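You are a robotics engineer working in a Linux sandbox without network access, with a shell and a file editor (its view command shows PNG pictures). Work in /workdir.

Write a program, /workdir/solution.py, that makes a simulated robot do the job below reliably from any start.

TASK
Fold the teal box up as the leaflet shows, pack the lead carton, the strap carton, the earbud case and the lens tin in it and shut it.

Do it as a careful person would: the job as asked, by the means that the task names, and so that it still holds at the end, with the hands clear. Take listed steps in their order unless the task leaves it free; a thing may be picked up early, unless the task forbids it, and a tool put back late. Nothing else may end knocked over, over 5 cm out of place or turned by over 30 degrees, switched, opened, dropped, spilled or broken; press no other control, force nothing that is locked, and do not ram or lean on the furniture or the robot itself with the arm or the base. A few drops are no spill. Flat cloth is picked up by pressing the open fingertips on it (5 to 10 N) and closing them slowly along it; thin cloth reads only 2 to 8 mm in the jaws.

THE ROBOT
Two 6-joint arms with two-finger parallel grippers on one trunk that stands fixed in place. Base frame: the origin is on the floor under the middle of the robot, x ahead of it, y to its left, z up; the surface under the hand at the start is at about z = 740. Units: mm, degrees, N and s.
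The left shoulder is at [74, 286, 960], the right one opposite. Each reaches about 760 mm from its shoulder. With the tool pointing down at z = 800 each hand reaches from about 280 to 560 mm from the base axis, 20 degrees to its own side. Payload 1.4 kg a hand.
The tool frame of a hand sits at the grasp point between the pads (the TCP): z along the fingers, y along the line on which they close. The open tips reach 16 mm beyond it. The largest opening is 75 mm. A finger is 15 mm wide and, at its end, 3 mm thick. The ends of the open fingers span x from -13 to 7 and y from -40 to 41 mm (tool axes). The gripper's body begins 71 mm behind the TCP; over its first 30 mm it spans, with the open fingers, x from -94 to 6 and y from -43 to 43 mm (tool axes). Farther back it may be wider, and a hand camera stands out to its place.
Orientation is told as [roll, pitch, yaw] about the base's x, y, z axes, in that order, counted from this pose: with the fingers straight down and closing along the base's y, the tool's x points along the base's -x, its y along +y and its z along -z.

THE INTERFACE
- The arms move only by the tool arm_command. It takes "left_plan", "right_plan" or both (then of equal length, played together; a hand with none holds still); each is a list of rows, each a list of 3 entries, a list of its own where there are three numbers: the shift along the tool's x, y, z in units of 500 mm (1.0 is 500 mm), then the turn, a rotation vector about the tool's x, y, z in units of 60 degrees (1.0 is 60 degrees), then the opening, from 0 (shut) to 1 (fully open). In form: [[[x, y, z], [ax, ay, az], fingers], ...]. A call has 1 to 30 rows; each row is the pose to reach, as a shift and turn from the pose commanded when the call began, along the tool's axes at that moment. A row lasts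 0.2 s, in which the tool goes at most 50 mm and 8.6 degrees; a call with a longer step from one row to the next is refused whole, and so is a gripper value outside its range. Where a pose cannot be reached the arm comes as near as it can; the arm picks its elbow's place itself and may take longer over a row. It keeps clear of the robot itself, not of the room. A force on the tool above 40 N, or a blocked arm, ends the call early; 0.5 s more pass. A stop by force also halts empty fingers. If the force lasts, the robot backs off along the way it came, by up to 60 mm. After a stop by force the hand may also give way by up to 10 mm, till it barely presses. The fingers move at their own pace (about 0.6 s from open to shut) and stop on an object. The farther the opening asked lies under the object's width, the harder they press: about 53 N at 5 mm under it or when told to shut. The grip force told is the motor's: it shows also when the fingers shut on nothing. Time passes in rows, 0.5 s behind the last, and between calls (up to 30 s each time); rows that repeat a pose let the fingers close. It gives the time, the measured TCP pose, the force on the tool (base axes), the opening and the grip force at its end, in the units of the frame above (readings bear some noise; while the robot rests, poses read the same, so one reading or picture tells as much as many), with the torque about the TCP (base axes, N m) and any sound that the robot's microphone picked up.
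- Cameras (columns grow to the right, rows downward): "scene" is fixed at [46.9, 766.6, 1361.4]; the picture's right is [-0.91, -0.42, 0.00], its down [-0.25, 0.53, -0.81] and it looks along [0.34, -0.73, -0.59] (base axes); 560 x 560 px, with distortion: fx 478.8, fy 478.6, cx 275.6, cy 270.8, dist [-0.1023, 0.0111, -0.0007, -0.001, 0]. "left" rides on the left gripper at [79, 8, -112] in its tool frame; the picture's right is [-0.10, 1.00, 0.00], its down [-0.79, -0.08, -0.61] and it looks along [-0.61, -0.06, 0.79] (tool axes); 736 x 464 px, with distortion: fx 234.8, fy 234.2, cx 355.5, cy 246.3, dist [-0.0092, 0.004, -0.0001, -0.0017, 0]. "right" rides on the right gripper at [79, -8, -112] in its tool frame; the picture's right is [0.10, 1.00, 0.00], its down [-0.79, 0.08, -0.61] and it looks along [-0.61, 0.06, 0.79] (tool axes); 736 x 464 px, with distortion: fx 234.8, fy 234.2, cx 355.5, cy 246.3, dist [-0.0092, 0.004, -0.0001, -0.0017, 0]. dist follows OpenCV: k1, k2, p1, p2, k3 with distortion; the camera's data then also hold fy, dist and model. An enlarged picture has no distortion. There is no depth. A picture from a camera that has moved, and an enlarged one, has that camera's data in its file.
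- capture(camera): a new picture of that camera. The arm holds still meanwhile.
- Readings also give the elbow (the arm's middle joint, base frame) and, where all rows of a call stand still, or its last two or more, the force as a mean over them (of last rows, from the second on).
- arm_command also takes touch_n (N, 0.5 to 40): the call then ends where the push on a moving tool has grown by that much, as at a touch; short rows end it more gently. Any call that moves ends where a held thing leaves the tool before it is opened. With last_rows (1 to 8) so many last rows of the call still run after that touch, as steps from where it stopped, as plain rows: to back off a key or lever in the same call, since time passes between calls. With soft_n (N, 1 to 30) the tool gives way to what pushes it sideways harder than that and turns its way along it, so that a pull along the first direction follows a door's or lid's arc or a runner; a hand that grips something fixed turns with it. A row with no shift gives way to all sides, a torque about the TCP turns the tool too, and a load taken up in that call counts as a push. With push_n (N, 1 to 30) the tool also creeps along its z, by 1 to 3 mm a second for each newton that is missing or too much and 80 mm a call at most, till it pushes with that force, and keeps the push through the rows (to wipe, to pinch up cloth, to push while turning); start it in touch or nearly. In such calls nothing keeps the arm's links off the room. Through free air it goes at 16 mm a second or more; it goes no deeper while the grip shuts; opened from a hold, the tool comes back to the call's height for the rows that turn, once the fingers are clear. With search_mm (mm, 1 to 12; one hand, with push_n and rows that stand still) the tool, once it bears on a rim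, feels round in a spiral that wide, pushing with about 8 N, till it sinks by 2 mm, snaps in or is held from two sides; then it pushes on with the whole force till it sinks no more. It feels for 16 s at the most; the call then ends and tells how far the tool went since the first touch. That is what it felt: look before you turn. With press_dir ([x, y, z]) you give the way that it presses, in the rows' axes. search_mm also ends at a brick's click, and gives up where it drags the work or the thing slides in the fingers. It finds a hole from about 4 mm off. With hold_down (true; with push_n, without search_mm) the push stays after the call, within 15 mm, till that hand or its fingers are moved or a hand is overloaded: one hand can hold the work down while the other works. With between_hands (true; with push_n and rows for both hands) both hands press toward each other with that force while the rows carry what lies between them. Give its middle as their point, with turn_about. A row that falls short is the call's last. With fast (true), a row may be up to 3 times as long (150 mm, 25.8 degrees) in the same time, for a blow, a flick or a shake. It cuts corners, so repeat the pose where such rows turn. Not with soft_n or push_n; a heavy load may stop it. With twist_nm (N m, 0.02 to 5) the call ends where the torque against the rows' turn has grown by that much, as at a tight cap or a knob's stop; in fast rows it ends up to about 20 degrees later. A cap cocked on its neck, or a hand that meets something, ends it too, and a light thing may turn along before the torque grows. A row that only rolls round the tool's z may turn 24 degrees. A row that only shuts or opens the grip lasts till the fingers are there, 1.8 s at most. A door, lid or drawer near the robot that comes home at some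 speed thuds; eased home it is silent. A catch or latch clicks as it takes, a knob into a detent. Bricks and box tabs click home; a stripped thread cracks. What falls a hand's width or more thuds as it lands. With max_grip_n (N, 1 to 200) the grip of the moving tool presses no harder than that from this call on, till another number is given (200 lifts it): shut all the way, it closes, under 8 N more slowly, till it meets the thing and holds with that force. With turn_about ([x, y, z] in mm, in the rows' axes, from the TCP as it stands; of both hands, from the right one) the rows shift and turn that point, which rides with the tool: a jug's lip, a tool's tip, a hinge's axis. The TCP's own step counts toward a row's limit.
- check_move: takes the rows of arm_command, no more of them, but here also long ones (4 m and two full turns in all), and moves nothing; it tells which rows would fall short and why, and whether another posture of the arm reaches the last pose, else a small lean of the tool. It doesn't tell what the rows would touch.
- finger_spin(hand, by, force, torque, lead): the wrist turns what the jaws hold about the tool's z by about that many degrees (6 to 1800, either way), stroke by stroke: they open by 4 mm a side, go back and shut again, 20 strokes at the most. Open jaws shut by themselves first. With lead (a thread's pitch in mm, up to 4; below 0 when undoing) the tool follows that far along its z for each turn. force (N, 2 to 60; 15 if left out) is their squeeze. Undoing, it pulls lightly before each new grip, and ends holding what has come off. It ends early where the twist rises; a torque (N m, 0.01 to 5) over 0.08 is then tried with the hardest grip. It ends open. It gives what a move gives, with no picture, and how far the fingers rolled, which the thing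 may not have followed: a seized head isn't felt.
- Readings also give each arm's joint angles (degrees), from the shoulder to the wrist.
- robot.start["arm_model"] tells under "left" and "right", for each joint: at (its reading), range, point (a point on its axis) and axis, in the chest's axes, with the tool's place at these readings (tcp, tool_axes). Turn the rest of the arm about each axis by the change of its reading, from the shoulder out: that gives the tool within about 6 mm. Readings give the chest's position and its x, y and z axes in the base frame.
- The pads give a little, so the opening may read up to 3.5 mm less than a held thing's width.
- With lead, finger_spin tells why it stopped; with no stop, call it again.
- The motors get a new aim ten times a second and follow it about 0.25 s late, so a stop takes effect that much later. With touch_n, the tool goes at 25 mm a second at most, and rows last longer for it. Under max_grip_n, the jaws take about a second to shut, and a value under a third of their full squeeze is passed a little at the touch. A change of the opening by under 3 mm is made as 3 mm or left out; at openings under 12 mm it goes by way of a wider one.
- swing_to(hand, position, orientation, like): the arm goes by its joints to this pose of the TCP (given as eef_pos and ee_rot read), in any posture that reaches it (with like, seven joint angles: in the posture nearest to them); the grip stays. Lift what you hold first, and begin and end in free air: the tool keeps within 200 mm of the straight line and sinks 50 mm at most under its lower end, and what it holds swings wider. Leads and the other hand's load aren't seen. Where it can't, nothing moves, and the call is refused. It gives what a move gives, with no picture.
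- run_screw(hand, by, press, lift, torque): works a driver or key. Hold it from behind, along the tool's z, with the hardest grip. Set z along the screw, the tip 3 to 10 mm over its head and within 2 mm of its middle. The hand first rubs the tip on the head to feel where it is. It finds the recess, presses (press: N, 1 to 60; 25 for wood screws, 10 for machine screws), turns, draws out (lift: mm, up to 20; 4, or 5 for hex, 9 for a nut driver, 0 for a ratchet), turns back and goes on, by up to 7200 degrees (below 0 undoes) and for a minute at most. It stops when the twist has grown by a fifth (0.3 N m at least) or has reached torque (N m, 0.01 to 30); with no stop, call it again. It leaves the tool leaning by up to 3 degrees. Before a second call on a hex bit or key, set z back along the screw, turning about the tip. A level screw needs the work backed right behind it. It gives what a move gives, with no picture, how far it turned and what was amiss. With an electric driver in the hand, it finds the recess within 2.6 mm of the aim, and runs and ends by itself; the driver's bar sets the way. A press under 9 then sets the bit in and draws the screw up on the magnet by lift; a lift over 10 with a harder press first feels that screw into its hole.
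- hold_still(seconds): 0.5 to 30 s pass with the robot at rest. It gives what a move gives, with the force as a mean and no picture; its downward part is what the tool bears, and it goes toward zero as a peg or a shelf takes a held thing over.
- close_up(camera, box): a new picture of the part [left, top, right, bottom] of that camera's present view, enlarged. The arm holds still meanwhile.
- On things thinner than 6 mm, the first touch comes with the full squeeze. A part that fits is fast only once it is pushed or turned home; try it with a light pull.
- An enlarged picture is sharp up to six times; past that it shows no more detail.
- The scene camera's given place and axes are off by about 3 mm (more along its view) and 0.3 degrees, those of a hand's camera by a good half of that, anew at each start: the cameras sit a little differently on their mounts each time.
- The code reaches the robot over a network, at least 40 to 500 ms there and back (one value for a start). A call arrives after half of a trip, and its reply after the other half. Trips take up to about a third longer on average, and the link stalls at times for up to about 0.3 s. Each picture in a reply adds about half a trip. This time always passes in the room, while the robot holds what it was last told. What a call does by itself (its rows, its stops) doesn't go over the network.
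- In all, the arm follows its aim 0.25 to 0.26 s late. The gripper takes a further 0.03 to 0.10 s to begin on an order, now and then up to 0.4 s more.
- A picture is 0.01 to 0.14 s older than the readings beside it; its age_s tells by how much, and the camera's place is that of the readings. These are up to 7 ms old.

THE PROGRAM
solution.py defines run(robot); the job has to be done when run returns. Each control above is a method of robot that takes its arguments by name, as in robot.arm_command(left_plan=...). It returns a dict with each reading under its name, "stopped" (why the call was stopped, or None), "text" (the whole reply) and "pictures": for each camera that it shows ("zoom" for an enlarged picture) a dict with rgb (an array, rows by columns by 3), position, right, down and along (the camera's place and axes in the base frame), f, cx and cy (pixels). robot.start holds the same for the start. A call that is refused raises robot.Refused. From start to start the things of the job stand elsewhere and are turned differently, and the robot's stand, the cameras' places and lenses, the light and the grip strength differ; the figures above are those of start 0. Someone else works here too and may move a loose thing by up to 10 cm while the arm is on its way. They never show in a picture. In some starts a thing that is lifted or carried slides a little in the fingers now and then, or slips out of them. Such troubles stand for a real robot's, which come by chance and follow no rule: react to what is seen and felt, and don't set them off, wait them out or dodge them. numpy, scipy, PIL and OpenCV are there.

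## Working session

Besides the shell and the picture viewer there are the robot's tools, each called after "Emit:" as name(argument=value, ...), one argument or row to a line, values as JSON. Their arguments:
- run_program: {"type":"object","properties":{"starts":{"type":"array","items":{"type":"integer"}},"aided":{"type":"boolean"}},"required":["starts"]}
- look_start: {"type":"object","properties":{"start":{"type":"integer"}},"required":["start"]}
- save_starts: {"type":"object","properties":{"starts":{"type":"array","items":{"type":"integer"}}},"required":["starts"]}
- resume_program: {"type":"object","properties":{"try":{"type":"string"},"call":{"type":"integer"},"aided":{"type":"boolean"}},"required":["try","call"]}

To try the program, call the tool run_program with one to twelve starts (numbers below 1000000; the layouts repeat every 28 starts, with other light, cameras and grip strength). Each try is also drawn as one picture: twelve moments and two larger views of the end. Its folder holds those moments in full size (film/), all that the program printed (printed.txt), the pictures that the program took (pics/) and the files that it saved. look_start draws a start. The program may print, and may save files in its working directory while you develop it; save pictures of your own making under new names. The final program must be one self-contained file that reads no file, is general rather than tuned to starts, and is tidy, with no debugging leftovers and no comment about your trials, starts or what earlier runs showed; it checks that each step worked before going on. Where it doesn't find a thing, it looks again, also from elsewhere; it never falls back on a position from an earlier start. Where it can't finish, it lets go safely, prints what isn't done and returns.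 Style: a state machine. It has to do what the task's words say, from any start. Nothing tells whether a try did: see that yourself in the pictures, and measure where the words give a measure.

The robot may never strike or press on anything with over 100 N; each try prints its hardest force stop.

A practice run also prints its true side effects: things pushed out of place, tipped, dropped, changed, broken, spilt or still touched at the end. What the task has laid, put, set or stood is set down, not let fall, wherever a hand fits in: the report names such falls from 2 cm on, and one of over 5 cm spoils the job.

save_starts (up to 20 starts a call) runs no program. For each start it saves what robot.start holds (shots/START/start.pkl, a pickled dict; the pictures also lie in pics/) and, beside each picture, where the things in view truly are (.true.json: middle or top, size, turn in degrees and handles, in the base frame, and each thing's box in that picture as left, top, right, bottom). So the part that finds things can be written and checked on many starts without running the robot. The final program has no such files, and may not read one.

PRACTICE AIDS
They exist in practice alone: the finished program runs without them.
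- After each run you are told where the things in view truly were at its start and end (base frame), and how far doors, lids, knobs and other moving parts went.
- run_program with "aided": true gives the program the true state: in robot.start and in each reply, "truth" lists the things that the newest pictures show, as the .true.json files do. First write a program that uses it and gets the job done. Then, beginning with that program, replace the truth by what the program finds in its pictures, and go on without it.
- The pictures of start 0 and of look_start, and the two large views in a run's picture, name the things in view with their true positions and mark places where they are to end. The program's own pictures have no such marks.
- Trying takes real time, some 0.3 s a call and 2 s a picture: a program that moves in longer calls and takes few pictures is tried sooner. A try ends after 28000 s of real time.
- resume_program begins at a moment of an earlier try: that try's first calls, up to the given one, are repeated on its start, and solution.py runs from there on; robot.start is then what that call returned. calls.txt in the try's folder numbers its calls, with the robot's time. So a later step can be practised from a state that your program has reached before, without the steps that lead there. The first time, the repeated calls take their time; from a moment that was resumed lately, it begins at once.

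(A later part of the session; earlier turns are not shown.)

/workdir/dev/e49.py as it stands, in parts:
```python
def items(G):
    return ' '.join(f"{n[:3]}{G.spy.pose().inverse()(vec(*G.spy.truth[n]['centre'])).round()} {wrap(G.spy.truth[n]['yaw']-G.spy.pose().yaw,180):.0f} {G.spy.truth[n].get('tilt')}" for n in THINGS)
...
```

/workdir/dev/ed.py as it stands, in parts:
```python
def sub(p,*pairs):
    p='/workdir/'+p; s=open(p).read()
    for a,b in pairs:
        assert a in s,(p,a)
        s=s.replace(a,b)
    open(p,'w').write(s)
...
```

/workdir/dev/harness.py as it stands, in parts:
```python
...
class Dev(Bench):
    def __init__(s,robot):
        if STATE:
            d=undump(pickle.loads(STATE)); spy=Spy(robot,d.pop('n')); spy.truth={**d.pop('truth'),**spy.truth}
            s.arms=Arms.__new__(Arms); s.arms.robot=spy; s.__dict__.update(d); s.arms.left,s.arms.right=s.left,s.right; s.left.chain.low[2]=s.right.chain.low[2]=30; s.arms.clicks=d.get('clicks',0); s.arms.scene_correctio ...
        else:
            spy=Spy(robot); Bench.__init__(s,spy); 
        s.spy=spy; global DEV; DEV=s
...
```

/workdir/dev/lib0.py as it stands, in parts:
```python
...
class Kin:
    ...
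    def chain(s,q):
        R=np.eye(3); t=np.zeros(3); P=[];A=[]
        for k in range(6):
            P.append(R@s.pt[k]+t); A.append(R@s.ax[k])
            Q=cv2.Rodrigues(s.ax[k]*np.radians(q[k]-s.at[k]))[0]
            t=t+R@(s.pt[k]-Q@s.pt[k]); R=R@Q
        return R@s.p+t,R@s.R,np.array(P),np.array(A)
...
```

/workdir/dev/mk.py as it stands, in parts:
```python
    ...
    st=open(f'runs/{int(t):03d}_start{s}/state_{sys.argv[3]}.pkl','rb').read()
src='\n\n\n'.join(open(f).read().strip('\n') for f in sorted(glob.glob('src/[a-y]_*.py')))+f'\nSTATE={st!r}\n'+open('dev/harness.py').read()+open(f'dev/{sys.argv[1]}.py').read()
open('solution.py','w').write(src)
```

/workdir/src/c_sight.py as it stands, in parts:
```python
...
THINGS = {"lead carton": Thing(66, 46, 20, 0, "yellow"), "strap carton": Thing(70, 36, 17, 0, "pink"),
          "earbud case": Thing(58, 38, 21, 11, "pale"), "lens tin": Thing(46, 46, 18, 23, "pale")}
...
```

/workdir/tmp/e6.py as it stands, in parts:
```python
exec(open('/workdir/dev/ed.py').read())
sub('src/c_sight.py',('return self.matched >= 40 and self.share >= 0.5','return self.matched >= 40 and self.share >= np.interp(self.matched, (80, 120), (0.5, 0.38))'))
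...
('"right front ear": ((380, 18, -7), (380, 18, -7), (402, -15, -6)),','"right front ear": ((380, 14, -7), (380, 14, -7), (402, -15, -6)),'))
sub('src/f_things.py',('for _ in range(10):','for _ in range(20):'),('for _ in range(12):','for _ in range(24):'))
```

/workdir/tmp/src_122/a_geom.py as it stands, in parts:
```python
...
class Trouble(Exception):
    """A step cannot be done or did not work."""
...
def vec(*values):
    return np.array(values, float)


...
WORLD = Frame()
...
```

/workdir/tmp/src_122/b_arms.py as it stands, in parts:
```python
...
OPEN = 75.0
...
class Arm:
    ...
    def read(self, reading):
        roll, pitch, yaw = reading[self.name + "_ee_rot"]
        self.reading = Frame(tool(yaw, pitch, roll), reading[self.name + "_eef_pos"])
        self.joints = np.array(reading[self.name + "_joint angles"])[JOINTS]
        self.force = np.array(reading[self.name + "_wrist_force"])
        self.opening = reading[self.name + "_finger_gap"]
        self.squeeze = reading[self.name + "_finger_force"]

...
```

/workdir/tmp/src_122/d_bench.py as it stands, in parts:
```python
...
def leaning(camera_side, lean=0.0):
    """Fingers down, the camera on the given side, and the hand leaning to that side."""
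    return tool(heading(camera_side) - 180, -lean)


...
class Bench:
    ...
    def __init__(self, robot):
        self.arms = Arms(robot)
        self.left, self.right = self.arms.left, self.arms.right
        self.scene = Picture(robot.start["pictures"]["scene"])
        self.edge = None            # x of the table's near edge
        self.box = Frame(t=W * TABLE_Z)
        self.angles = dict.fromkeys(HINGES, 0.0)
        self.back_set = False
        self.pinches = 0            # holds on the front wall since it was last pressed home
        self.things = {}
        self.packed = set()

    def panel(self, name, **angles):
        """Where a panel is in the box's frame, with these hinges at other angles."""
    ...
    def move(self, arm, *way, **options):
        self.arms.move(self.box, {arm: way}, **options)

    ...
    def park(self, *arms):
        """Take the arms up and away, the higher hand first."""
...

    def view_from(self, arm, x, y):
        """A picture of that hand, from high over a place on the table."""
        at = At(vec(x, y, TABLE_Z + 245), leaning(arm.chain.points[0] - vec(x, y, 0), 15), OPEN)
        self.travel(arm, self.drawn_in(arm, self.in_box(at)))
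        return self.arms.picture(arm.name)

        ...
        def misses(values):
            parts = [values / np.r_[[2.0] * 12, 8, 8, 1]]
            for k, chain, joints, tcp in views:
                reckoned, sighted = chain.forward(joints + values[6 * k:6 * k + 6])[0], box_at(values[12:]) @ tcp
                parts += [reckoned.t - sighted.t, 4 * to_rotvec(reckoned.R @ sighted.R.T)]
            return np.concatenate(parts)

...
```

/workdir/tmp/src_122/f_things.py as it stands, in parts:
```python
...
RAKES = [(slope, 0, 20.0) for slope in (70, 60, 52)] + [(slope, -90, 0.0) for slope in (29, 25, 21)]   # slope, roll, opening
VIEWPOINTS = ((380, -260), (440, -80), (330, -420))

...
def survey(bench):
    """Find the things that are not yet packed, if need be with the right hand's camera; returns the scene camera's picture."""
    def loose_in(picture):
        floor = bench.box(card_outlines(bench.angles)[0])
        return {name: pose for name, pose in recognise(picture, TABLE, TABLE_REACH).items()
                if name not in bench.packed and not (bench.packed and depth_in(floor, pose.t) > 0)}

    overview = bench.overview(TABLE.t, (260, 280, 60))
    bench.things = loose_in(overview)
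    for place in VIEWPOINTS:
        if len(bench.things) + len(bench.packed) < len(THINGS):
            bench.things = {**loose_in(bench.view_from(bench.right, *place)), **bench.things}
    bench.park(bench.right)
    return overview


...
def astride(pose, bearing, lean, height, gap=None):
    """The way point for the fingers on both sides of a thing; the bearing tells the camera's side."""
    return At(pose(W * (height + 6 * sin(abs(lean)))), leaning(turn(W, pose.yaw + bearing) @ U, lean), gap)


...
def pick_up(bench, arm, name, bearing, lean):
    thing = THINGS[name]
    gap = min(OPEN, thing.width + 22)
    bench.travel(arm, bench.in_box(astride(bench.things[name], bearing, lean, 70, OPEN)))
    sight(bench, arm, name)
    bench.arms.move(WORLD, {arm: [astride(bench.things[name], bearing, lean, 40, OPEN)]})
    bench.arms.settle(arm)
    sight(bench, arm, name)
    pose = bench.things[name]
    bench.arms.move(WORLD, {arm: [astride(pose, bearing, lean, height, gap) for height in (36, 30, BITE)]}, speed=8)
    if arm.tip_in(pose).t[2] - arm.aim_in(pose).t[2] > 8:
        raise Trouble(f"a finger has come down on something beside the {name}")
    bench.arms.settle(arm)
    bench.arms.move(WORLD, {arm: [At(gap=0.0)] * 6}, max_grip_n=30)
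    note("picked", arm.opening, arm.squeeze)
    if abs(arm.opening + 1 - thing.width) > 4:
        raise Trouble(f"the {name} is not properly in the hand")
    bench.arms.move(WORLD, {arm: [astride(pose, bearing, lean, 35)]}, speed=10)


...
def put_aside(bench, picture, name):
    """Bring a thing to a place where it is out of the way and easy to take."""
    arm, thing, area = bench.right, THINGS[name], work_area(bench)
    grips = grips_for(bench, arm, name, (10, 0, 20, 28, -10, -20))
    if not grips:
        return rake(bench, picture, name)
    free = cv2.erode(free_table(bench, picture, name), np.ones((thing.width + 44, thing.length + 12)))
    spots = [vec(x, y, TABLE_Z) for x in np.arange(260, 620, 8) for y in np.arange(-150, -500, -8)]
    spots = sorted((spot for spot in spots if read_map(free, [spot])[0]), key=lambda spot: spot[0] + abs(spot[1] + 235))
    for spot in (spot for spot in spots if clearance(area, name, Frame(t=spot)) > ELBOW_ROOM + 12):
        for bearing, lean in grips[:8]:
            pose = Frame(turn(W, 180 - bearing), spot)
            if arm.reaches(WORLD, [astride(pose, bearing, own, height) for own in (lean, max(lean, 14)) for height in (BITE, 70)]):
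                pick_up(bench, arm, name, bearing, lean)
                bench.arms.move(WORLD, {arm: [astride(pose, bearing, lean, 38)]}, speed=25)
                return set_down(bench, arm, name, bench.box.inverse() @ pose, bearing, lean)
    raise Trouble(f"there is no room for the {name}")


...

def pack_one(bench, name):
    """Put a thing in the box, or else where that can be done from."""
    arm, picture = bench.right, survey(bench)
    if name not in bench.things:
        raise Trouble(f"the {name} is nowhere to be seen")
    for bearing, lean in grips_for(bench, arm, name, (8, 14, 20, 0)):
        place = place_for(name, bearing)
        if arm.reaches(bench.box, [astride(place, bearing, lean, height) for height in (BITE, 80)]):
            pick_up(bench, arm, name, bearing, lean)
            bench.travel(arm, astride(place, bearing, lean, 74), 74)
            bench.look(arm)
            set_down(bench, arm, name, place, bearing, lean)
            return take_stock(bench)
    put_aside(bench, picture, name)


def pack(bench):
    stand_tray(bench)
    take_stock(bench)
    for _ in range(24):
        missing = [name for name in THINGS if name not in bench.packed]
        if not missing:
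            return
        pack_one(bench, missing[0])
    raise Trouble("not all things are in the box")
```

```bash
cd /workdir && cat src/e_folds.py
```

```text
# -------------------------------------------------------------------- folds

NEAR = -U               # the box's side that faces the robot while it is folded

STANDS = 76.0           # angle from which a side wall or an ear counts as folded
WING_IN = 82.0          # the same for a wing

# Where the box stands for each step (x, y, turn), for a table's edge at each x of EDGES.
EDGES = (210, 300, 350)
STANCES = {
    "left side": ((390, 160, 30), (469, 160, 30), (507, 160, 40)),
    "right side": ((380, 160, 30), (385, 160, 30), (444, 160, 40)),
    "back ears": ((375, 130, -5), (378, 130, -5), (408, 135, -3)),
    "left front ear": ((376, 25, -15), (380, 25, -15), (400, 10, -16)),
    "right front ear": ((380, 14, -7), (380, 14, -7), (398, -20, -10)),
    "front": ((380, 14, -7), (380, 14, -7), (402, 10, -7)),
    "lid": ((420, -40, 0),) * 3,
    "left wing": ((502, -58, 13),) * 3,
    "right wing": ((440, -30, 32),) * 3,
}
BLANK_STANCES = list(STANCES)[:6]       # in these the front wall still lies on the table
BLANK = np.concatenate(card_outlines(dict.fromkeys(HINGES, 0.0)))


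def stance(bench, name):
    return Frame.on_table(*(np.interp(bench.edge, EDGES, values) for values in zip(*STANCES[name])))


def short_of_leaflet(bench, pose):
    """The pose, drawn towards the robot till the flat blank keeps off the back of the table."""
    limit = max(595, bench.edge + 355, bench.box(BLANK)[:, 0].max())
    return Frame(t=-U * max(pose(BLANK)[:, 0].max() - limit, 0)) @ pose


def set_up(bench, name):
    """Make room, and bring the box to where a step needs it, by a side wall that stands."""
    goal = stance(bench, name)

    def way(option):
        grip = side_grip(*option)
        return [grip.at(back=55), grip.at(), *bench.on_the_way(grip.at(), goal)[::-1], bench.on_the_way(grip.at(back=55), goal)[-1]]

    def side_grip(wall, lean, side):
        return Grip(bench, wall, PANELS[wall].hinge + PANELS[wall].outward * 36, PANELS[wall].outward, V * side, lean)

    clear_way(bench)
    for _ in range(3):
        distance, angle = apart(bench.box, goal)
        if distance < 13 and angle < 4:
            return
        walls = [wall for wall in ("left side", "right side") if bench.angles[wall] > STANDS - 6]
        grip = side_grip(*bench.choose(bench.left, way, product(walls, (10, 20, 0, 30), (1, -1))))
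        grasp(bench, bench.left, grip)
        bench.carry(bench.left, goal)
        let_go(bench, bench.left, grip, {})
        bench.locate()
    raise Trouble("the box does not come to its place")


class Grip:
    """A hold on a panel by its two faces, given as it would be on the flat blank."""

    def __init__(self, bench, name, spot, come_from, camera_side, lean):
        self.bench, self.name = bench, name
        z = -come_from * cos(lean) - camera_side * sin(lean)
        x = camera_side * cos(lean) - come_from * sin(lean)
        self.frame = Frame(np.array([x, np.cross(z, x), z]).T, vec(*spot[:2], CARD / 2))

    def at(self, angles={}, gap=0.0, push=ZERO, back=0.0):
        """The way point for these angles of the hinges, drawn back along the fingers."""
        frame = self.bench.panel(self.name, **angles) @ self.frame
        return At(frame(-W * back), frame.R, gap, push)

    def ready(self, angles={}, back=0.0):
        """The way point for open fingers about the panel as it stands, with the hand turned as for these angles."""
        return drawn_back(self.at(angles, 44.0)._replace(tip=self.at().tip), back)


class Flap:
    """A panel that lies on the table, with the place on its free edge where a hand takes it."""

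    def __init__(self, hinges, edge, camera_side):
        self.hinges, self.name, self.camera_side = hinges, list(hinges)[-1], camera_side   # hinges: shares of a bend
        root = PANELS[list(hinges)[0]]
        self.edge, self.out, self.axis = vec(*edge[:2], 0), root.outward, root.axis
        self.length = (self.edge - root.hinge) @ self.out

    def bent(self, angle):
        return {name: angle * share for name, share in self.hinges.items()}

    def angle(self, bench):
        return sum(bench.angles[name] for name in self.hinges)

    def edge_at(self, bench, angle):
        return bench.panel(self.name, **self.bent(angle))(self.edge)

    def measure(self, bench, arm, low, high):
        others = self.angle(bench) - bench.angles[self.name]
        bench.look(arm, {self.name: (low - others, high - others)})
        bench.angles.update(self.bent(self.angle(bench)))


def pinch_up(bench, arm, flap, steepest):
    """Raise a flap's edge: one fingertip holds the card down, the other takes the edge up."""
    length, out = flap.length, flap.out
    wide = min(OPEN, length + 23)

    def outer(roll, gap, height=0.0, force=0.0, share=1.0):
        at = finger(flap.edge + out * 7 + W * (height + 6 * sin(lean)),
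                    turn(flap.axis, roll) @ leaning(flap.camera_side, lean), out, gap, -W * force)
        return at._replace(lever=at.lever * share)

    def inner(roll, force, gap=length - 8, share=1.0):
        tip = flap.edge - out * (span - 7) + W * (CARD + 6 * sin(lean) + 3 * sin(max(roll, 0)))
        at = finger(tip, turn(flap.axis, roll) @ leaning(flap.camera_side, lean), -out, span, -W * force)
        return at._replace(gap=gap, lever=at.lever * share)

    span = length + 16
    for top, lean in product(range(steepest, 19, -4), (0, 6, 12, 18, 24)):
        if arm.reaches(bench.box, [outer(-3, wide, 60), outer(-6, wide, force=9), inner(-2, 23), inner(top, 23)]):
            break
    else:
        raise Trouble(f"the {arm.name} hand cannot reach the edge of the {flap.name}")
    bench.travel(arm, outer(-3, wide, 60))
    bench.look(arm)
    bench.move(arm, outer(-3, wide, 9))
    bench.arms.settle(arm)
    bench.bear_down(arm, outer(-3, wide, share=0), 9)
    bench.move(arm, outer(-3, length + 7, force=9, share=0), outer(-6, length + 7, force=9),
               outer(-6, span, force=9), outer(-2, span, force=9, share=0))
    force = bench.bear_down(arm, inner(-2, 0, span, 0.7), 23)
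    bench.move(arm, *[inner(-2, force, share=0.7)] * 4, inner(0, force), inner(5, force), spin=2, max_grip_n=9)
    note("squeeze", top, lean, arm.opening - length, arm.squeeze, arm.force)
    span = arm.opening
    if span > length - 4:
        bench.move(arm, inner(7, force), inner(top, force), spin=2, max_grip_n=15)
        note("rolled", arm.opening - length, arm.squeeze, arm.force)
        bench.wait()
        bench.move(arm, inner(top * KEPT, force), spin=4)
    bench.move(arm, At(gap=wide, push=-W * 8), At(push=ZERO), max_grip_n=200)
    bench.move(arm, At(bench.tip(arm) + out * 8 + W * 25), outer(0, wide, 70))
    bench.angles.update(flap.bent(top * KEPT))
    flap.measure(bench, arm, 0, 50)


def take(bench, arm, flap, tilt, lean):
    """Close the fingers on a raised flap while rising with it, till it lies between the pads."""
    start = flap.angle(bench) - 1
    R = turn(flap.axis, -tilt) @ leaning(flap.camera_side, lean)
    down = turn(flap.axis, -tilt) @ -W
    bite = min((flap.edge_at(bench, start)[2] - 6 * sin(abs(lean)) * cos(tilt) - 0.5) / cos(tilt), 14)
    wide = min(OPEN, flap.length * cos(start + tilt) + 16)

    def at(angle, gap, force=np.interp(start + tilt, (15, 45), (13, 4)), shift=ZERO):
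        tip = flap.edge_at(bench, angle) + down * bite + shift
        return finger(tip, R, flap.out, gap, -W * force)._replace(lever=ZERO)

    bench.travel(arm, at(start, wide, 0, flap.out * 6 + W * 60))
    bench.look(arm)
    bench.move(arm, at(start, wide, 0, flap.out * 6 + W * 12))
    bench.arms.settle(arm)
    way, angle = [at(start, wide, 2, flap.out * 6), at(start, wide - 10)], start
    for gap in np.arange(wide - 14, 12, -3.5):
        way.append(at(angle, gap))
        angle = max(start, np.degrees(np.arctan2(bite, gap) + np.arcsin(CARD / np.hypot(bite, gap))) - tilt)
    way += [at(min(angle + 5, 90 - tilt), 0.0)] * 3 + [at(90 - tilt, 0.0, 4)]
    bench.move(arm, *way, speed=4)
    note("taken", bite, arm.opening, arm.squeeze, arm.force)
    bench.check_grip(arm)
    bench.angles.update(flap.bent(90 - tilt))
    return Grip(bench, flap.name, flap.edge - flap.out * bite, flap.out, flap.camera_side, lean)


def grasp(bench, arm, grip, angles={}, back=55.0):
    """Come at a standing panel along the fingers, and close them on it."""
    bench.travel(arm, grip.ready(angles, back))
    bench.look(arm)
    close_on(bench, arm, grip, angles)


def close_on(bench, arm, grip, angles):
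    bench.move(arm, grip.ready(angles, 42), grip.ready(angles))
    bench.arms.settle(arm)
    bench.move(arm, *[grip.ready(angles)._replace(gap=0.0)] * 3, grip.at(angles), speed=8)
    bench.check_grip(arm)


def let_go(bench, arm, grip, angles, back=55.0, gap=30.0):
    """Follow the card as it springs back to these angles, open, and draw back."""
    bench.angles.update(angles)
    bench.move(arm, grip.at(), grip.at(gap=gap), grip.at(gap=gap), spin=5, speed=8)
    bench.move(arm, grip.at(gap=gap, back=back))


def get_hold_of(bench, arm, flap):
    """Raise a flap's edge till a finger can get under it."""
    for steepest in (36, 36, 28, 32, 28, 36):
        if flap.angle(bench) < 13:
            pinch_up(bench, arm, flap, steepest)
    if flap.angle(bench) < 10:
        raise Trouble(f"the edge of the {flap.name} does not come up")


def lay_over(bench, arm, grip, flap, hand_top, goal):
    """Fold a gripped wall inwards as far as the hand turns, then on with one finger, and come back."""
    name = flap.name
    radius = (grip.frame.t - PANELS[name].hinge) @ flap.out

    def force(angle):
        down = min(24, 6.0 * angle / (radius * (max(-cos(angle), 0) + 0.25 * sin(angle))))
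        return -(W + 0.22 * flap.out) * down

    def tight(angle, share):
        return grip.at({name: angle}, push=force(angle) * share)

    def loose(angle):
        back = turn(flap.axis, angle) @ -W
        return finger(grip.at({name: angle}).tip + back * CARD / 2, grip.at({name: hand_top}).R, back, 14, force(angle))

    first = bench.angles[name]
    bench.move(arm, *[tight(a, np.interp(a, (first, 110), (0.3, 1))) for a in np.linspace(first, hand_top, 6)[1:]], spin=4)
    bench.move(arm, *[loose(a) for a in np.linspace(hand_top + 4, goal, 5)], loose(goal), speed=3)
    bench.wait()
    bench.move(arm, *[loose(a) for a in np.linspace(goal, hand_top, 4)[1:]], *[tight(hand_top, 0.7)] * 2, speed=4)
    bench.move(arm, *[tight(a, np.interp(a, (90, hand_top), (0.1, 0.7))) for a in np.linspace(hand_top, 90, 4)[1:]], spin=5)


def side_flap(name, camera_side):
    wall = PANELS[name]
    return Flap({name: 1.0}, wall.hinge + wall.outward * wall.length + camera_side * 25, camera_side)


def ears_of(side):
    return [name for name in HINGES if PANELS[name].parent == side]


def take_options(bench, flap, tilt, lean):
    """Way points that stand for those of taking a flap."""
    R = turn(flap.axis, -tilt) @ leaning(flap.camera_side, lean)
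    return [At(flap.edge - flap.out * 25, R, push=-W * 13), At(flap.edge - flap.out * 25 + W * 70, R)]


def turning(bench):
    """The poses through which the blank goes, anticlockwise, till its lid points to the left."""
    yaws = np.linspace(bench.box.yaw % 360, 348, 9)[1:] if abs(bench.box.yaw) > 60 else ()
    return [short_of_leaflet(bench, Frame.on_table(max(400, bench.edge + 150), 170, yaw)) for yaw in yaws]


def turn_round(bench):
    """Turn a blank whose lid points to the right, by the side wall that faces the robot."""
    arm, flap, poses = bench.left, side_flap("right side", -V), turning(bench)

    def way(option):
        held = Grip(bench, flap.name, flap.edge - flap.out * 10, flap.out, -V, option[1]).at({flap.name: 98})
        return take_options(bench, flap, *option) + [bench.on_the_way(held, pose)[-1] for pose in poses]

    clear_way(bench)
    get_hold_of(bench, arm, flap)
    grip = take(bench, arm, flap, *bench.choose(arm, way, product((15, 8, 0), (0, -8, -16, 8))))
    bench.angles[flap.name] = 98
    bench.move(arm, grip.at(push=ZERO))
    for pose in poses:
        bench.carry(arm, pose)
    let_go(bench, arm, grip, {}, gap=44.0)
    bench.angles[flap.name] *= KEPT


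def fold_side(bench, name):
    """Stand a side wall up."""
    arm, flap, goal = bench.left, side_flap(name, V), stance(bench, name)

    def way(option):
        hand_top, tilt, lean = option
        grip = Grip(bench, name, flap.edge - flap.out * 10, flap.out, V, lean)
        return [bench.on_the_way(grip.at({name: hand_top}), goal)[-1], *take_options(bench, flap, tilt, lean)]

    if name == "right side" or flap.angle(bench) > STANDS - 6:
        set_up(bench, name)
    else:
        clear_way(bench)
        edge = np.clip(bench.box(flap.edge), (max(300, bench.edge + 30), 60, 0), (370, 205, TABLE_Z))
        bench.slide(short_of_leaflet(bench, Frame(bench.box.R, edge - bench.box.R @ flap.edge)).t)
    get_hold_of(bench, arm, flap)
    hand_top, tilt, lean = bench.choose(arm, way, product((135, 130, 125, 120), (15, 8, 0), (0, 8, 16, 24)))
    note("side", hand_top, tilt, lean)
    if flap.angle(bench) > 62:
        grip = Grip(bench, name, flap.edge - flap.out * 10, flap.out, V, lean)
        grasp(bench, arm, grip, {name: max(flap.angle(bench), 80)})
        bench.angles[name] = max(flap.angle(bench), 80)
    else:
        grip = take(bench, arm, flap, tilt, lean)
    if max(vec(*apart(bench.box, goal)) / (15, 5)) > 1:
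        bench.carry(arm, goal)
    farthest = 155
    for last_round in (False, False, True):
        lay_over(bench, arm, grip, flap, hand_top, farthest)
        let_go(bench, arm, grip, {name: 88, **dict.fromkeys(ears_of(name), -20)})
        bench.look(arm, {name: (60, 104), **dict.fromkeys(ears_of(name), (-60, 10))})
        if last_round or bench.angles[name] > 84.5:
            return
        farthest += min(90 - bench.angles[name], 11)
        close_on(bench, arm, grip, {})


def twist_plan(bench, arm, name, spot, come_from, goal, leans):
    """The grip with which the hand turns a standing panel farthest towards the goal, and its first and last angle."""
    angle, outward = bench.angles[name], PANELS[name].outward
    plans = []
    for spare, lean, ahead, camera_side in product((SPARE, STRETCHED), leans, (0, 15, 28), (outward, -outward)):
        grip = Grip(bench, name, spot, come_from, camera_side, lean)
        first = last = angle + np.clip(goal - angle, -ahead, ahead)
        if arm.reaches(bench.box, [grip.ready({name: first}, 50), grip.ready({name: first}), grip.at({name: first})], spare):
            for further in np.linspace(first, goal, int(abs(goal - first) / 8) + 2)[1:]:
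                if not arm.reaches(bench.box, [grip.at({name: further})], spare):
                    break
                last = further
            if last == goal:
                return grip, first, last
            plans.append((grip, first, last))
    if not plans:
        raise Trouble(f"the {arm.name} hand cannot reach the {name}")
    return min(plans, key=lambda plan: abs(goal - plan[2]))


def twist(bench, arm, grip, first, last):
    """Turn a gripped panel on its crease, let the crease set, and let the panel go."""
    name, rest = grip.name, max(last * KEPT, first)
    note(name, first, last, np.degrees(np.arcsin(grip.frame.R[:, 2] @ PANELS[name].outward)))
    bench.move(arm, *[grip.at({name: angle}) for angle in np.linspace(first, last, 12)], grip.at({name: last}))
    bench.wait()
    note("twisted", arm.opening, (arm.joints - arm.aim)[-1])
    bench.check_grip(arm)
    bench.move(arm, *[grip.at({name: angle}) for angle in np.linspace(last, rest, 6)])
    let_go(bench, arm, grip, {name: rest}, back=50)


def fold_ear(bench, name):
    """Turn an ear inwards; the other hand holds the box."""
    ear, end = PANELS[name], name.split()[1]
    side = PANELS[ear.parent]
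    arm, holder, held = (bench.right, bench.left, V * 200) if end == "front" else (bench.left, bench.right, vec(15, -160, 0))
    leans = (0, 10, -10, 20) if ear.parent == "left side" else (10, 16, 0, 22)     # keeps the finger's back off the wall
    set_up(bench, name if end == "front" else "back ears")
    bench.hold(holder, held, 12)
    for _ in range(2):
        if bench.angles[name] < STANDS + 4:
            spot = side.hinge + side.outward * 28 + ear.outward * 113
            grip, first, last = twist_plan(bench, arm, name, spot, side.outward, 152, leans)
            grasp(bench, arm, grip, {name: first}, back=50)
            twist(bench, arm, grip, first, last)


ROLL_OVER = Flap({"top": 0.2, "inner": 0.8}, vec(0, -187.5), NEAR)


def hold_by_back(bench):
    """Have the left hand hold the box down, well away from the front wall; returns the force told."""
    if bench.angles["back"] > 15:
        return bench.press_on(bench.left, At(vec(0, 50, CARD + 2), turn(U, -15) @ leaning(NEAR, 12), 0.0), 20)
    return bench.hold(bench.left, V * 110, 20, leans=(30, 35, 25, 20))


def raise_front(bench):
    """Fold the front wall up by the edge of its roll-over."""
    arm, holder, flap = bench.right, bench.left, ROLL_OVER

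    def hinges(front, slope):
        return {"front": front, **flap.bent(slope - front)}

    def way(option):
        top, lean = option
        return take_options(bench, flap, 15, lean) + [
            Grip(bench, "inner", flap.edge - flap.out * 12, flap.out, NEAR, lean).at(hinges(90, top))]

    def at(front, slope, push, down):
        point = grip.at(hinges(front, slope), push=V * push - W * down)
        return point._replace(lever=bench.panel("front", front=front)(PANELS["top"].hinge) - point.tip)

    set_up(bench, "front")
    get_hold_of(bench, arm, Flap(flap.hinges, flap.edge + NEAR * 22, NEAR))     # the finger's back passes between the ears
    force = hold_by_back(bench)
    top, lean = bench.choose(arm, way, product((110, 105, 100, 95), (0, 8, 16, 24)))
    note("front", top, lean)
    grip = take(bench, arm, flap, 15, lean)
    up = [at(a, np.interp(a, (0, 45), (75, top)), np.interp(a, (0, 35), (0, 6)), 4) for a in range(9, 91, 9)]
    bench.against(arm, up, holder, force, speed=4, spin=3)
    bench.wait(5)
    down = [at(a, top - (90 - a) * 0.6, np.interp(a, (53, 90), (0, 4)), 2) for a in (80, 70, 60, 53)]
    bench.against(arm, down, holder, force, speed=5, spin=4)
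    let_go(bench, arm, grip, hinges(53, top - 22))
    bench.angles.update(front=43, top=8, inner=33)


# front wall, its top, inner wall, the finger's distance from the crease, the hand's tilt, its opening, its push
ROLL = ((62, 6, 40, 38, 20, 56, 1.5), (75, 8, 50, 38, 20, 56, 3), (83, 11, 62, 38, 20, 56, 3), (88, 15, 75, 38, 20, 56, 4),
        (90, 15, 95, 38, 15, 52, 5), (90, 15, 110, 39, 8, 46, 6), (90, 18, 125, 41, 0, 40, 6))


def roll_over(bench, arm, along):
    """Push the inner wall over the ears and down, with the front wall between the open fingers."""
    def rolling(front, top, inner, radius, tilt, gap, push, off=0.0):
        frame = bench.panel("inner", front=front, top=top, inner=inner)
        return finger(frame(along + V * (-136.3 - radius) - W * (off + 1.5)), turn(U, tilt) @ leaning(NEAR, -10),
                      V, gap, frame.R[:, 2] * push)

    now = [bench.angles["front"], *ROLL_OVER.bent(ROLL_OVER.angle(bench)).values()]
    bench.travel(arm, rolling(*now, 60, 20, 56, 0, 15))
    bench.look(arm)
    bench.move(arm, rolling(*now, 38, 20, 56, 0, 12))
    bench.arms.settle(arm)
    bench.move(arm, rolling(*now, 38, 20, 56, 0), *[rolling(*np.maximum(now, stop[:3]), *stop[3:]) for stop in ROLL],
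               speed=5, spin=3)


def astride_wall(height, gap, push=0.0, v=-73.4):
    """The way point for the fingers on both sides of the double wall; at its lowest the gripper's body bears on it."""
    R = leaning(NEAR, -25)
    return At(NEAR * 65 + vec(0, v, height), R, gap, -W * push, R @ vec(-85, 0, -87) * (height < 20))


def come_astride(bench):
    bench.travel(bench.right, astride_wall(90, 32.0))
    bench.look(bench.right)
    bench.move(bench.right, astride_wall(26, 32.0), speed=10)


def press_home(bench):
    """Press the double wall all the way down, with the fingers off it, and come away."""
    bench.move(bench.right, At(gap=17.0), At(), astride_wall(15, 17.0, 24), speed=3)
    bench.wait(3)
    bench.move(bench.right, astride_wall(22, 17.0), At(gap=26.0), At(), astride_wall(90, 26.0))
    bench.pinches = 0


def press_front(bench):
    """Each hold on the locked wall works it up a little; this undoes that."""
    come_astride(bench)
    press_home(bench)


def lock_front(bench):
    """Roll the inner wall in, and press the double wall down till its tabs click home."""
    arm = bench.right
    set_up(bench, "front")
    hold_by_back(bench)
    if bench.angles["front"] < UPRIGHT:
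        bench.arms.clicks = 0
        roll_over(bench, arm, NEAR * 65)
        bench.angles.update(front=55, top=20, inner=80)
        bench.move(arm, astride_wall(26, 30.0, 5, v=-66), speed=4)
    else:
        come_astride(bench)
    bench.move(arm, *[astride_wall(26, 0.0)] * 5, speed=4)
    note("pinched", arm.opening, bench.arms.clicks)
    if not 5 < arm.opening < 14:
        raise Trouble("the inner wall has not come in over the ears")
    bench.wait(3)
    bench.move(arm, *[At(gap=13.0)] * 3)
    for push in (14, 20, 24, 27, 27, 27):
        if bench.arms.clicks < 2:
            bench.move(arm, *[astride_wall(15, 13.0, push)] * 4, speed=3)
            bench.move(arm, *[At(gap=0.0)] * 5, *[At(gap=13.0)] * 5)
            note("press", push, arm.tip_in(bench.box).t, arm.force, arm.opening, bench.arms.clicks)
    press_home(bench)
    if bench.arms.clicks:
        bench.angles.update(LOCKED)


def on_front(gap=0.0, lean=15, along=0.0):
    """The way point for a hold on the locked front wall."""
    return At(vec(along, -73.4, 26), leaning(NEAR, lean), gap, ZERO)


def take_front(bench, arm, at):
    bench.pinches += 1
    bench.travel(arm, drawn_back(at._replace(gap=40.0), 70))
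    bench.look(arm)
    bench.move(arm, drawn_back(at._replace(gap=40.0), 45), at._replace(gap=40.0))
    bench.arms.settle(arm)
    bench.move(arm, *[at] * 4)
    bench.check_grip(arm, 9.0)


def leave_front(bench, arm, at):
    bench.move(arm, at, at._replace(gap=40.0), At(), At(), drawn_back(at._replace(gap=40.0), 70))


def present(bench, name):
    """Have the right hand hold the box by its front wall, where a step needs it."""
    arm = bench.right
    clear_way(bench)
    if bench.pinches > 4 and arm.reaches(bench.box, [astride_wall(CLEAR, 0.0), astride_wall(15, 0.0, 24)]):
        press_front(bench)
    take_front(bench, arm, on_front())
    bench.carry(arm, stance(bench, name))
    bench.move(arm, At(push=-W * 10))
    bench.check_grip(arm, 9.0)


def hands_off(bench):
    bench.park(bench.left)
    leave_front(bench, bench.right, on_front())


def stand_tray(bench):
    """Have the box stand where it is packed and shut, with the hands free."""
    distance, angle = apart(bench.box, stance(bench, "lid"))
    if distance > 22 or angle > 7:
        present(bench, "lid")
        hands_off(bench)
        bench.locate()
    if bench.pinches:
        press_front(bench)
        bench.park(bench.right)


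def crease_back(bench):
    """Tip the tray over the back wall's crease, so that the lid comes off the table."""
    arm, hinge = bench.left, PANELS["back"].hinge

    def tipped(at, angle, push=0.0):
        frame = Frame.about(hinge, turn(U, -angle)) @ Frame(at.R, at.tip)
        return At(frame.t, frame.R, at.gap, -W * push, hinge - frame.t)

    def way(option):
        at = on_front(0.0, *option)
        return drawn_back(at, 70), at, tipped(at, 40), tipped(at, 80)

    set_up(bench, "front")
    at = on_front(0.0, *bench.choose(arm, way, product((15, 20, 25, 10), (-20, -40))))
    take_front(bench, arm, at)
    bench.move(arm, *[tipped(at, a, 1 + a * 0.11) for a in range(8, 81, 8)], speed=12, spin=4)
    bench.wait()
    bench.move(arm, *[tipped(at, a, max(0, (a - 45) / 4)) for a in range(70, -1, -10)], speed=14, spin=5)
    leave_front(bench, arm, at)
    bench.angles["back"] = 33


def behind_lid(bench, back, lid, distance, slope, push=0.0, off=0.0):
    """The way point for the shut fingertips on the lid's outside, that far from its crease."""
    frame = bench.panel("lid", back=back, lid=lid)
    return At(frame(vec(0, 129.7 + distance, -3 - off)), turn(U, slope - 90) @ leaning(NEAR, 30), 0.0, frame.R[:, 2] * push)


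def go_behind_lid(bench, distance):
    """Bring the left hand's fingertips close behind the lid."""
    arm, near = bench.left, behind_lid(bench, bench.angles["back"], bench.angles["lid"], distance, 21, off=16)
    away = drawn_back(near, 165 - distance / 2)
    bench.travel(arm, bench.drawn_in(arm, away._replace(tip=away.tip + V * 20)), 210)
    bench.move(arm, drawn_back(near, 60), near)


def raise_back(bench):
    """Stand the back wall up by the lid, and let its crease set."""
    arm = bench.left
    present(bench, "lid")
    go_behind_lid(bench, 120)
    back, lid = bench.angles["back"], bench.angles["lid"]
    way = [(back, lid, 120, 21, 0), (50, 5, 110, 22, 1), (70, 15, 80, 25, 2), (80, 21, 60, 28, 3), (90, 26, 48, 30, 3.5)]
    bench.move(arm, *[behind_lid(bench, *stop) for stop in way], speed=10)
    bench.wait()
    way = [(70, 20, 70, 25, 1), (50, 15, 100, 22, 0), (35, 8, 120, 21, 0)]
    bench.move(arm, *[behind_lid(bench, *stop) for stop in way], speed=14)
    bench.move(arm, drawn_back(behind_lid(bench, *way[-1]), 100))
    bench.angles.update(back=44, lid=10)
    bench.back_set = True
    bench.rise(arm, 250)
    hands_off(bench)


def off_lid_edge(bench, grip, angles, gap):
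    """The way point in front of a grip on the lid's edge, as far from it as the arm reaches."""
    def way(option):
        return [grip.at(angles, gap, back=option[0])._replace(tip=grip.at(angles, back=option[0]).tip + NEAR * option[1])]

    return way(bench.choose(bench.left, way, product((110, 95, 80, 65, 50), (0, 20, -20))))[0]


def take_lid_edge(bench, grip, angles):
    """Close the left hand on a panel that hangs on the lid."""
    arm = bench.left
    bench.arms.swing(bench.box, {arm: off_lid_edge(bench, grip, angles, 44.0)})
    close_on(bench, arm, grip, angles)


def fold_wing(bench, name):
    """Turn a wing in, so far that it will slip inside the side wall; the hand leans so as not to jam on the lid."""
    arm = bench.left
    present(bench, name)
    for _ in range(2):
        if bench.angles[name] < WING_IN:
            grip, first, last = twist_plan(bench, arm, name, PANELS[name].outward * 122 + V * 238, V, 152, (-15, -8, 0))
            take_lid_edge(bench, grip, {name: first})
            twist(bench, arm, grip, first, last)
            bench.move(arm, off_lid_edge(bench, grip, {}, 30.0))
    hands_off(bench)


def fold_flap(bench):
    """Crease the lid's flap so far only that it will still press on the inner wall."""
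    arm, grip, names = bench.left, Grip(bench, "flap", vec(0, 300), V, NEAR, 20), ("back", "lid", "flap")
    present(bench, "lid")
    take_lid_edge(bench, grip, {})
    first, last, rest = vec(*[bench.angles[name] for name in names]), vec(22, 3, 104), vec(34, 9, 57)
    bench.move(arm, *[grip.at(dict(zip(names, stop))) for stop in np.linspace(first, last, 7)[1:]], speed=15)
    bench.wait(5)
    bench.move(arm, *[grip.at(dict(zip(names, stop))) for stop in np.linspace(last, rest, 4)[1:]])
    let_go(bench, arm, grip, dict(zip(names, rest)), back=40, gap=36.0)
    bench.move(arm, At(bench.tip(arm) + vec(-30, 70, 30), turn(U, -45) @ grip.at().R))
    hands_off(bench)
```

```bash
cd /workdir && python3 - <<'EOF'
exec(open('/workdir/dev/ed.py').read())
sub('src/f_things.py',
('''VIEWPOINTS = ((380, -260), (440, -80), (330, -420))''',
 '''VIEWPOINTS = ((360, -260, 0), (380, -260, 15), (440, -80, 15), (330, -420, 15), (350, -120, 0))   # x, y, lean'''),
('''    """Find the things that are not yet packed, if need be with the right hand's camera; returns the scene camera's picture."""''',
 '''    """Find the things that are not yet packed, and return the scene camera's picture of them.

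    The right hand's camera looks for those that this picture lacks, and for those at which the hand has just missed.
    """'''),
('''    bench.things = loose_in(overview)
    for place in VIEWPOINTS:
        if len(bench.things) + len(bench.packed) < len(THINGS):
            bench.things = {**loose_in(bench.view_from(bench.right, *place)), **bench.things}
    bench.park(bench.right)
''','''    from_afar = loose_in(overview)
    found = {name: pose for name, pose in from_afar.items() if bench.misses[name] % 2 == 0}
    for place in VIEWPOINTS:
        if len(found) + len(bench.packed) < len(THINGS):
            found = {**loose_in(bench.view_from(bench.right, *place)), **found}
    bench.things = {**from_afar, **found}
    bench.park(bench.right)
'''),
('''    gap = min(OPEN, thing.width + 22)
''','''    gap = min(OPEN, thing.width + 22)
    bench.misses[name] += 1
'''),
('''    bench.arms.move(WORLD, {arm: [astride(pose, bearing, lean, 35)]}, speed=10)
''','''    bench.misses[name] = 0
    bench.arms.move(WORLD, {arm: [astride(pose, bearing, lean, 35)]}, speed=10)
'''),
('''for x in np.arange(260, 620, 8) for y''','''for x in np.arange(max(260, bench.edge + 55), 620, 8) for y'''),
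('''def pack_one(bench, name):
    """Put a thing in the box, or else where that can be done from."""
    arm, picture = bench.right, survey(bench)
    if name not in bench.things:
        raise Trouble(f"the {name} is nowhere to be seen")
''','''def pack_one(bench):
    """Put the next thing in the box, or else where that can be done from."""
    arm, picture = bench.right, survey(bench)
    name = next((name for name in THINGS if name in bench.things), None)
    if name is None:
        raise Trouble("nowhere to be seen: " + ", ".join(name for name in THINGS if name not in bench.packed))
'''),
('''        missing = [name for name in THINGS if name not in bench.packed]
        if not missing:
            return
        pack_one(bench, missing[0])
''','''        if len(bench.packed) == len(THINGS):
            return
        pack_one(bench)
'''))
sub('src/d_bench.py',
('''    def view_from(self, arm, x, y):''','''    def view_from(self, arm, x, y, lean=15):'''),
('''leaning(arm.chain.points[0] - vec(x, y, 0), 15), OPEN)''','''leaning(arm.chain.points[0] - vec(x, y, 0), lean), OPEN)'''),
('''        self.packed = set()
''','''        self.packed = set()
        self.misses = Counter()     # attempts in a row that have not got a thing into the hand
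'''))
sub('dev/harness.py',("s.__dict__.setdefault('packed',set());","s.__dict__.setdefault('packed',set()); s.misses=Counter(s.__dict__.get('misses',{}));"))
EOF
cat src/g_shut.py; sed -n 60,109p src/a_geom.py; for s in 0 19 6 10 11; do echo "--- $s"; grep -n -B3 "^Trouble" runs/122_start$s/dev.txt | cut -c1-190 | head -40; done
```

```text
# ----------------------------------------------------------------- shutting

POKING = turn(U, 62) @ leaning(NEAR, 15)      # the right hand, pointing at the front wall from outside
OUTLOOK = At(vec(0, -135, 100), POKING, 0.0, ZERO)
READY = 66.0                                  # the lid's angle at which its flap is pushed in over the front wall
SPREAD = 72.0


def saddle(bench, lid, push, brace=0.0, off=2.0):
    """The way point for the open left hand, with one fingertip on the lid and one behind the back wall."""
    frame = bench.panel("lid", back=90, lid=lid)
    top = frame(V * (129.7 + 50))
    slope = np.degrees(np.arcsin((79 + off - top[1]) / SPREAD))
    at = finger(top, turn(U, slope - 90) @ leaning(NEAR, 30), -V, SPREAD, frame.R[:, 2] * push - V * brace)
    return at._replace(lever=at.lever * (push - brace) / (push + brace))


def on_flap(bench, lid, flap, push=0.0, off=0.0):
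    """The way point for the right hand's shut fingertips on the outside of the flap."""
    return At(bench.panel("flap", back=88, lid=lid, flap=flap)(vec(0, 272.6 + 28, -2 - off)), POKING, 0.0, V * push)


def stop_front(bench):
    """Set the right hand's fingertips against the front wall, to keep the box from sliding."""
    bench.move(bench.right, At(vec(0, -104, 34)))
    bench.arms.settle(bench.right)
    bench.move(bench.right, At(vec(0, -81, 32)), speed=4)


def swing_lid_over(bench):
    """The left hand brings the lid over the box; returns the lid's angle that it was told."""
    arm, stop = bench.left, bench.right
    go_behind_lid(bench, 66)
    bench.travel(stop, OUTLOOK)
    bench.look(stop)
    stop_front(bench)
    back, lid = bench.angles["back"], bench.angles["lid"]
    way, counter = [], []
    for b, l, distance, slope, push in ((0, 0, 66, 22, 0), (60, 14, 60, 25, 1.5), (75, 18, 55, 28, 2.5), (90, 25, 52, 32, 2.5)):
        b, l = max(b, back), max(l, lid)
        at = behind_lid(bench, b, l, distance, slope, push)
        way.append(at._replace(push=at.push - W * 0.2 * push))
        counter.append(At(push=V * push * sin(b + l)))
    bench.arms.move(bench.box, {arm: way, stop: counter}, speed=6)
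    at = saddle(bench, max(25, lid), 2.5, off=16)
    bench.move(arm, *[finger(at.tip + at.lever, at.R, -V, SPREAD * share, at.push) for share in (0.25, 0.5, 0.75, 1)], speed=5)
    stops = [(max(l, lid), *rest) for l, *rest in ((40, 2.5, 0, 12), (50, 2.2, 0, 7), (58, 1.8, 0.5, 2))]
    bench.arms.move(bench.box, {arm: [saddle(bench, *stop) for stop in stops],
                                stop: [At(push=V * push * cos(l)) for l, push, *_ in stops]}, speed=4)
    bench.angles.update(back=88, lid=READY - 3)
    return stops[-1][0]


def set_lid(bench, told):
    """Raise or lower the lid till its flap hangs just over the front wall; returns the angle told for that."""
    for _ in range(7):
        bench.move(bench.right, At(vec(0, -114, 45), push=ZERO), OUTLOOK)
        bench.look(bench.right, {"lid": (36, 86), "flap": (42, 74)})
        miss = READY - bench.angles["lid"]
        if abs(miss) < 4.5:
            return told
        told += np.clip(0.7 * miss, -5, 7)
        stop_front(bench)
        bench.move(bench.left, saddle(bench, told, 1.8, 0.5), speed=3)
        bench.angles["lid"] += 0.7 * miss
    raise Trouble("the lid does not come to the right height")


def tuck_flap(bench, told):
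    """Push the flap in over the front wall while the lid comes down; returns whether it is inside."""
    arm, holder = bench.right, bench.left
    lid, flap = bench.angles["lid"], bench.angles["flap"]
    stops = ((lid, flap, 0), (lid + 0.5, 72, 1.5), (lid + 1, 88, 3), (max(lid + 1, 68), 104, 4.5), (73, 104, 4.5), (78, 102, 4.5))
    bench.move(arm, At(vec(0, -112, 105)), on_flap(bench, lid, flap, off=10))
    bench.arms.settle(arm)
    bench.arms.move(bench.box, {
        holder: [saddle(bench, l + told - lid, 1.8 + 0.3 * max(l - 68, 0), 0.5 + 0.7 * push) for l, _, push in stops],
        arm: [on_flap(bench, *stop) for stop in stops]}, speed=3)
    bench.arms.move(bench.box, {holder: [saddle(bench, 80 + told - lid, 4, 1)],
                                arm: [At(bench.tip(arm) + vec(0, -30, 25), push=ZERO)]}, speed=6)
    bench.move(arm, OUTLOOK)
    bench.angles.update(lid=80, flap=80)
    bench.look(arm, {"lid": (66, 98), "flap": (30, 100)})
    return bench.angles["flap"] > 74


def shut(bench):
    """Shut the lid with its flap inside the front wall, and press it home."""
    arm = bench.left
    if bench.angles["back"] + bench.angles["lid"] > 160:
        bench.hold(arm, vec(0, -10, 48), 8)
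        return bench.wait()
    stand_tray(bench)
    told = swing_lid_over(bench)
    for _ in range(4):
        told = set_lid(bench, told)
        if tuck_flap(bench, told):
            break
        stop_front(bench)
        bench.move(arm, saddle(bench, told, 1.8, 0.5), speed=3)
        bench.angles.update(lid=READY, flap=58)
    else:
        raise Trouble("the flap does not go in")
    bench.move(arm, saddle(bench, 85 + told - READY, 8, 1), saddle(bench, 90 + told - READY, 14, 1), speed=4)
    bench.wait()
    bench.move(arm, At(push=ZERO), At(bench.tip(arm) + vec(0, 40, 50)))
    bench.rise(arm, 200)
    bench.angles.update(back=88, lid=93, flap=84)
    bench.wait(3)


def tool(yaw, pitch=0.0, roll=0.0):
    """Tool axes for the angles in which the robot reads its orientation."""
    return turn(W, yaw) @ turn(V, pitch) @ turn(U, roll) @ TOOL_DOWN


class Frame:
    """A rigid placement: local coordinates to outer ones."""

    def __init__(self, R=np.eye(3), t=ZERO):
        self.R, self.t = np.array(R, float), np.array(t, float)

    def __call__(self, points):
        return np.asarray(points, float) @ self.R.T + self.t

    def __matmul__(self, other):
        return Frame(self.R @ other.R, self(other.t))

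    def inverse(self):
        return Frame(self.R.T, -self.R.T @ self.t)

    @staticmethod
    def about(point, R):
        return Frame(R, point - R @ point)

    @staticmethod
    def on_table(x, y, yaw):
        return Frame(turn(W, yaw), (x, y, TABLE_Z))

    @property
    def yaw(self):
        return heading(self.R[:, 0])

    def laid_flat(self):
        return Frame.on_table(*self.t[:2], self.yaw)


WORLD = Frame()


def apart(a, b):
    """Distance and angle between two frames."""
    return np.linalg.norm(b.t - a.t), np.linalg.norm(to_rotvec(b.R @ a.R.T))


def between(a, b, share):
    return Frame(from_rotvec(share * to_rotvec(b.R @ a.R.T)) @ a.R, a.t + share * (b.t - a.t))


--- 0
17-     seen earb 0.99 stra 0.97 lens 0.96 lead 0.95 lens 0.78 earb 0.75 earb 0.72
18-[83] S 0.95 [440  92] 9 err [0. 4.] -1  | off 
19-     squeeze 36 0 13.5 5.8 [-0.9  0.8 22.8]
20:Trouble in 'fold the near side wall': a move ended early: stopped in row 16 (left hand): the force on the tool passed its limit at 40 N (the readings are from after the stop); the command
--
79-     rolled -7.9 3.0 [-2.9 -2.4 23.8]
80-[415] r 211 0.83 inner=17 | true inner=23
81-     front 110 8
82:Trouble in 'fold the front wall': a move ended early: stopped in row 16 (right hand): the held thing left the tool; the commanded pose is now the measured one.
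--
85-== fold the front wall [443] t=1246
86-     seen earb 0.99 stra 0.98 lens 0.96 lead 0.96 lens 0.78 earb 0.75 earb 0.68
87-     front 110 8
88:Trouble in 'fold the front wall': a move ended early: stopped in row 15 (right hand): the held thing left the tool; the commanded pose is now the measured one.
--
91-== fold the front wall [471] t=1334
92-     seen earb 0.99 stra 0.97 lens 0.96 lead 0.95 lens 0.79 earb 0.75 earb 0.68
93-     front 110 8
94:Trouble in 'fold the front wall': a move ended early: stopped in row 17 (right hand): the held thing left the tool; the commanded pose is now the measured one.
--- 19
88-[434] r 164 0.70 inner=10 | true inner=10
89-     front 110 16
90-     taken 10.7 0.0 38.5 [-2.1 -5.  -2. ]
91:Trouble in 'fold the front wall': the right hand has not got the card between its pads.
--
95-     seen earb 0.99 stra 0.98 lead 0.97 lens 0.97 lens 0.76 earb 0.72 lead 0.66
96-     front 110 16
97-     taken 10.5 0.0 37.4 [-0.8 -4.8 -2.3]
98:Trouble in 'fold the front wall': the right hand has not got the card between its pads.
--
102-     seen stra 0.99 earb 0.98 lens 0.97 lead 0.96 lens 0.76 earb 0.71 lead 0.65
103-     front 110 16
104-     taken 12.0 0.0 34.1 [-0.4 -0.5 -3.3]
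105:Trouble in 'fold the front wall': the right hand has not got the card between its pads.
--
160-     sight 99.4 100.0 0.0 -1.8 2.0
161-     sight 98.7 100.0 1.0 -1.0 -0.5
162-     picked 37.4 30.1
163:Trouble in 'pack the things': a move ended early: stopped in row 3 (right hand): the held thing left the tool; the commanded pose is now the measured one.
--- 6
15-     sight 97.7 100.0 -1.0 2.5 -2.5
16-     picked 37.5 29.2
17-     seen stra 0.98 earb 0.98 lens 0.97 lead 0.97 lens 0.74 earb 0.71
18:Trouble in 'fold the near side wall': a move ended early: stopped in row 1 (left hand): the force on the tool passed its limit at 40 N (the readings are from after the stop); the commande
--
39-[192] l 236 0.98 RS=21 | true RS=22
40-     side 135 15 24
41-     taken 14 6.9 9.2 [5.6 1.2 1. ]
42:Trouble in 'fold the far side wall': the left hand has not got the card between its pads.
--- 10
39-[181] l 216 0.94 RS=15 | true RS=14
40-     side 135 15 8
41-     taken 11.9 6.2 15.8 [ 5.1 -0.2  1.4]
42:Trouble in 'fold the far side wall': the left hand has not got the card between its pads.
--- 11
9-     seen earb 0.98 lens 0.98 lead 0.97 stra 0.97 lens 0.77 earb 0.72
10-     sight 100.0 77.6 0.0 -1.0 0.0
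11-     sight 39.1 0.0 4.2 22.8 9.5
12:Trouble in 'fold the near side wall': the strap carton is no longer where it was.
```

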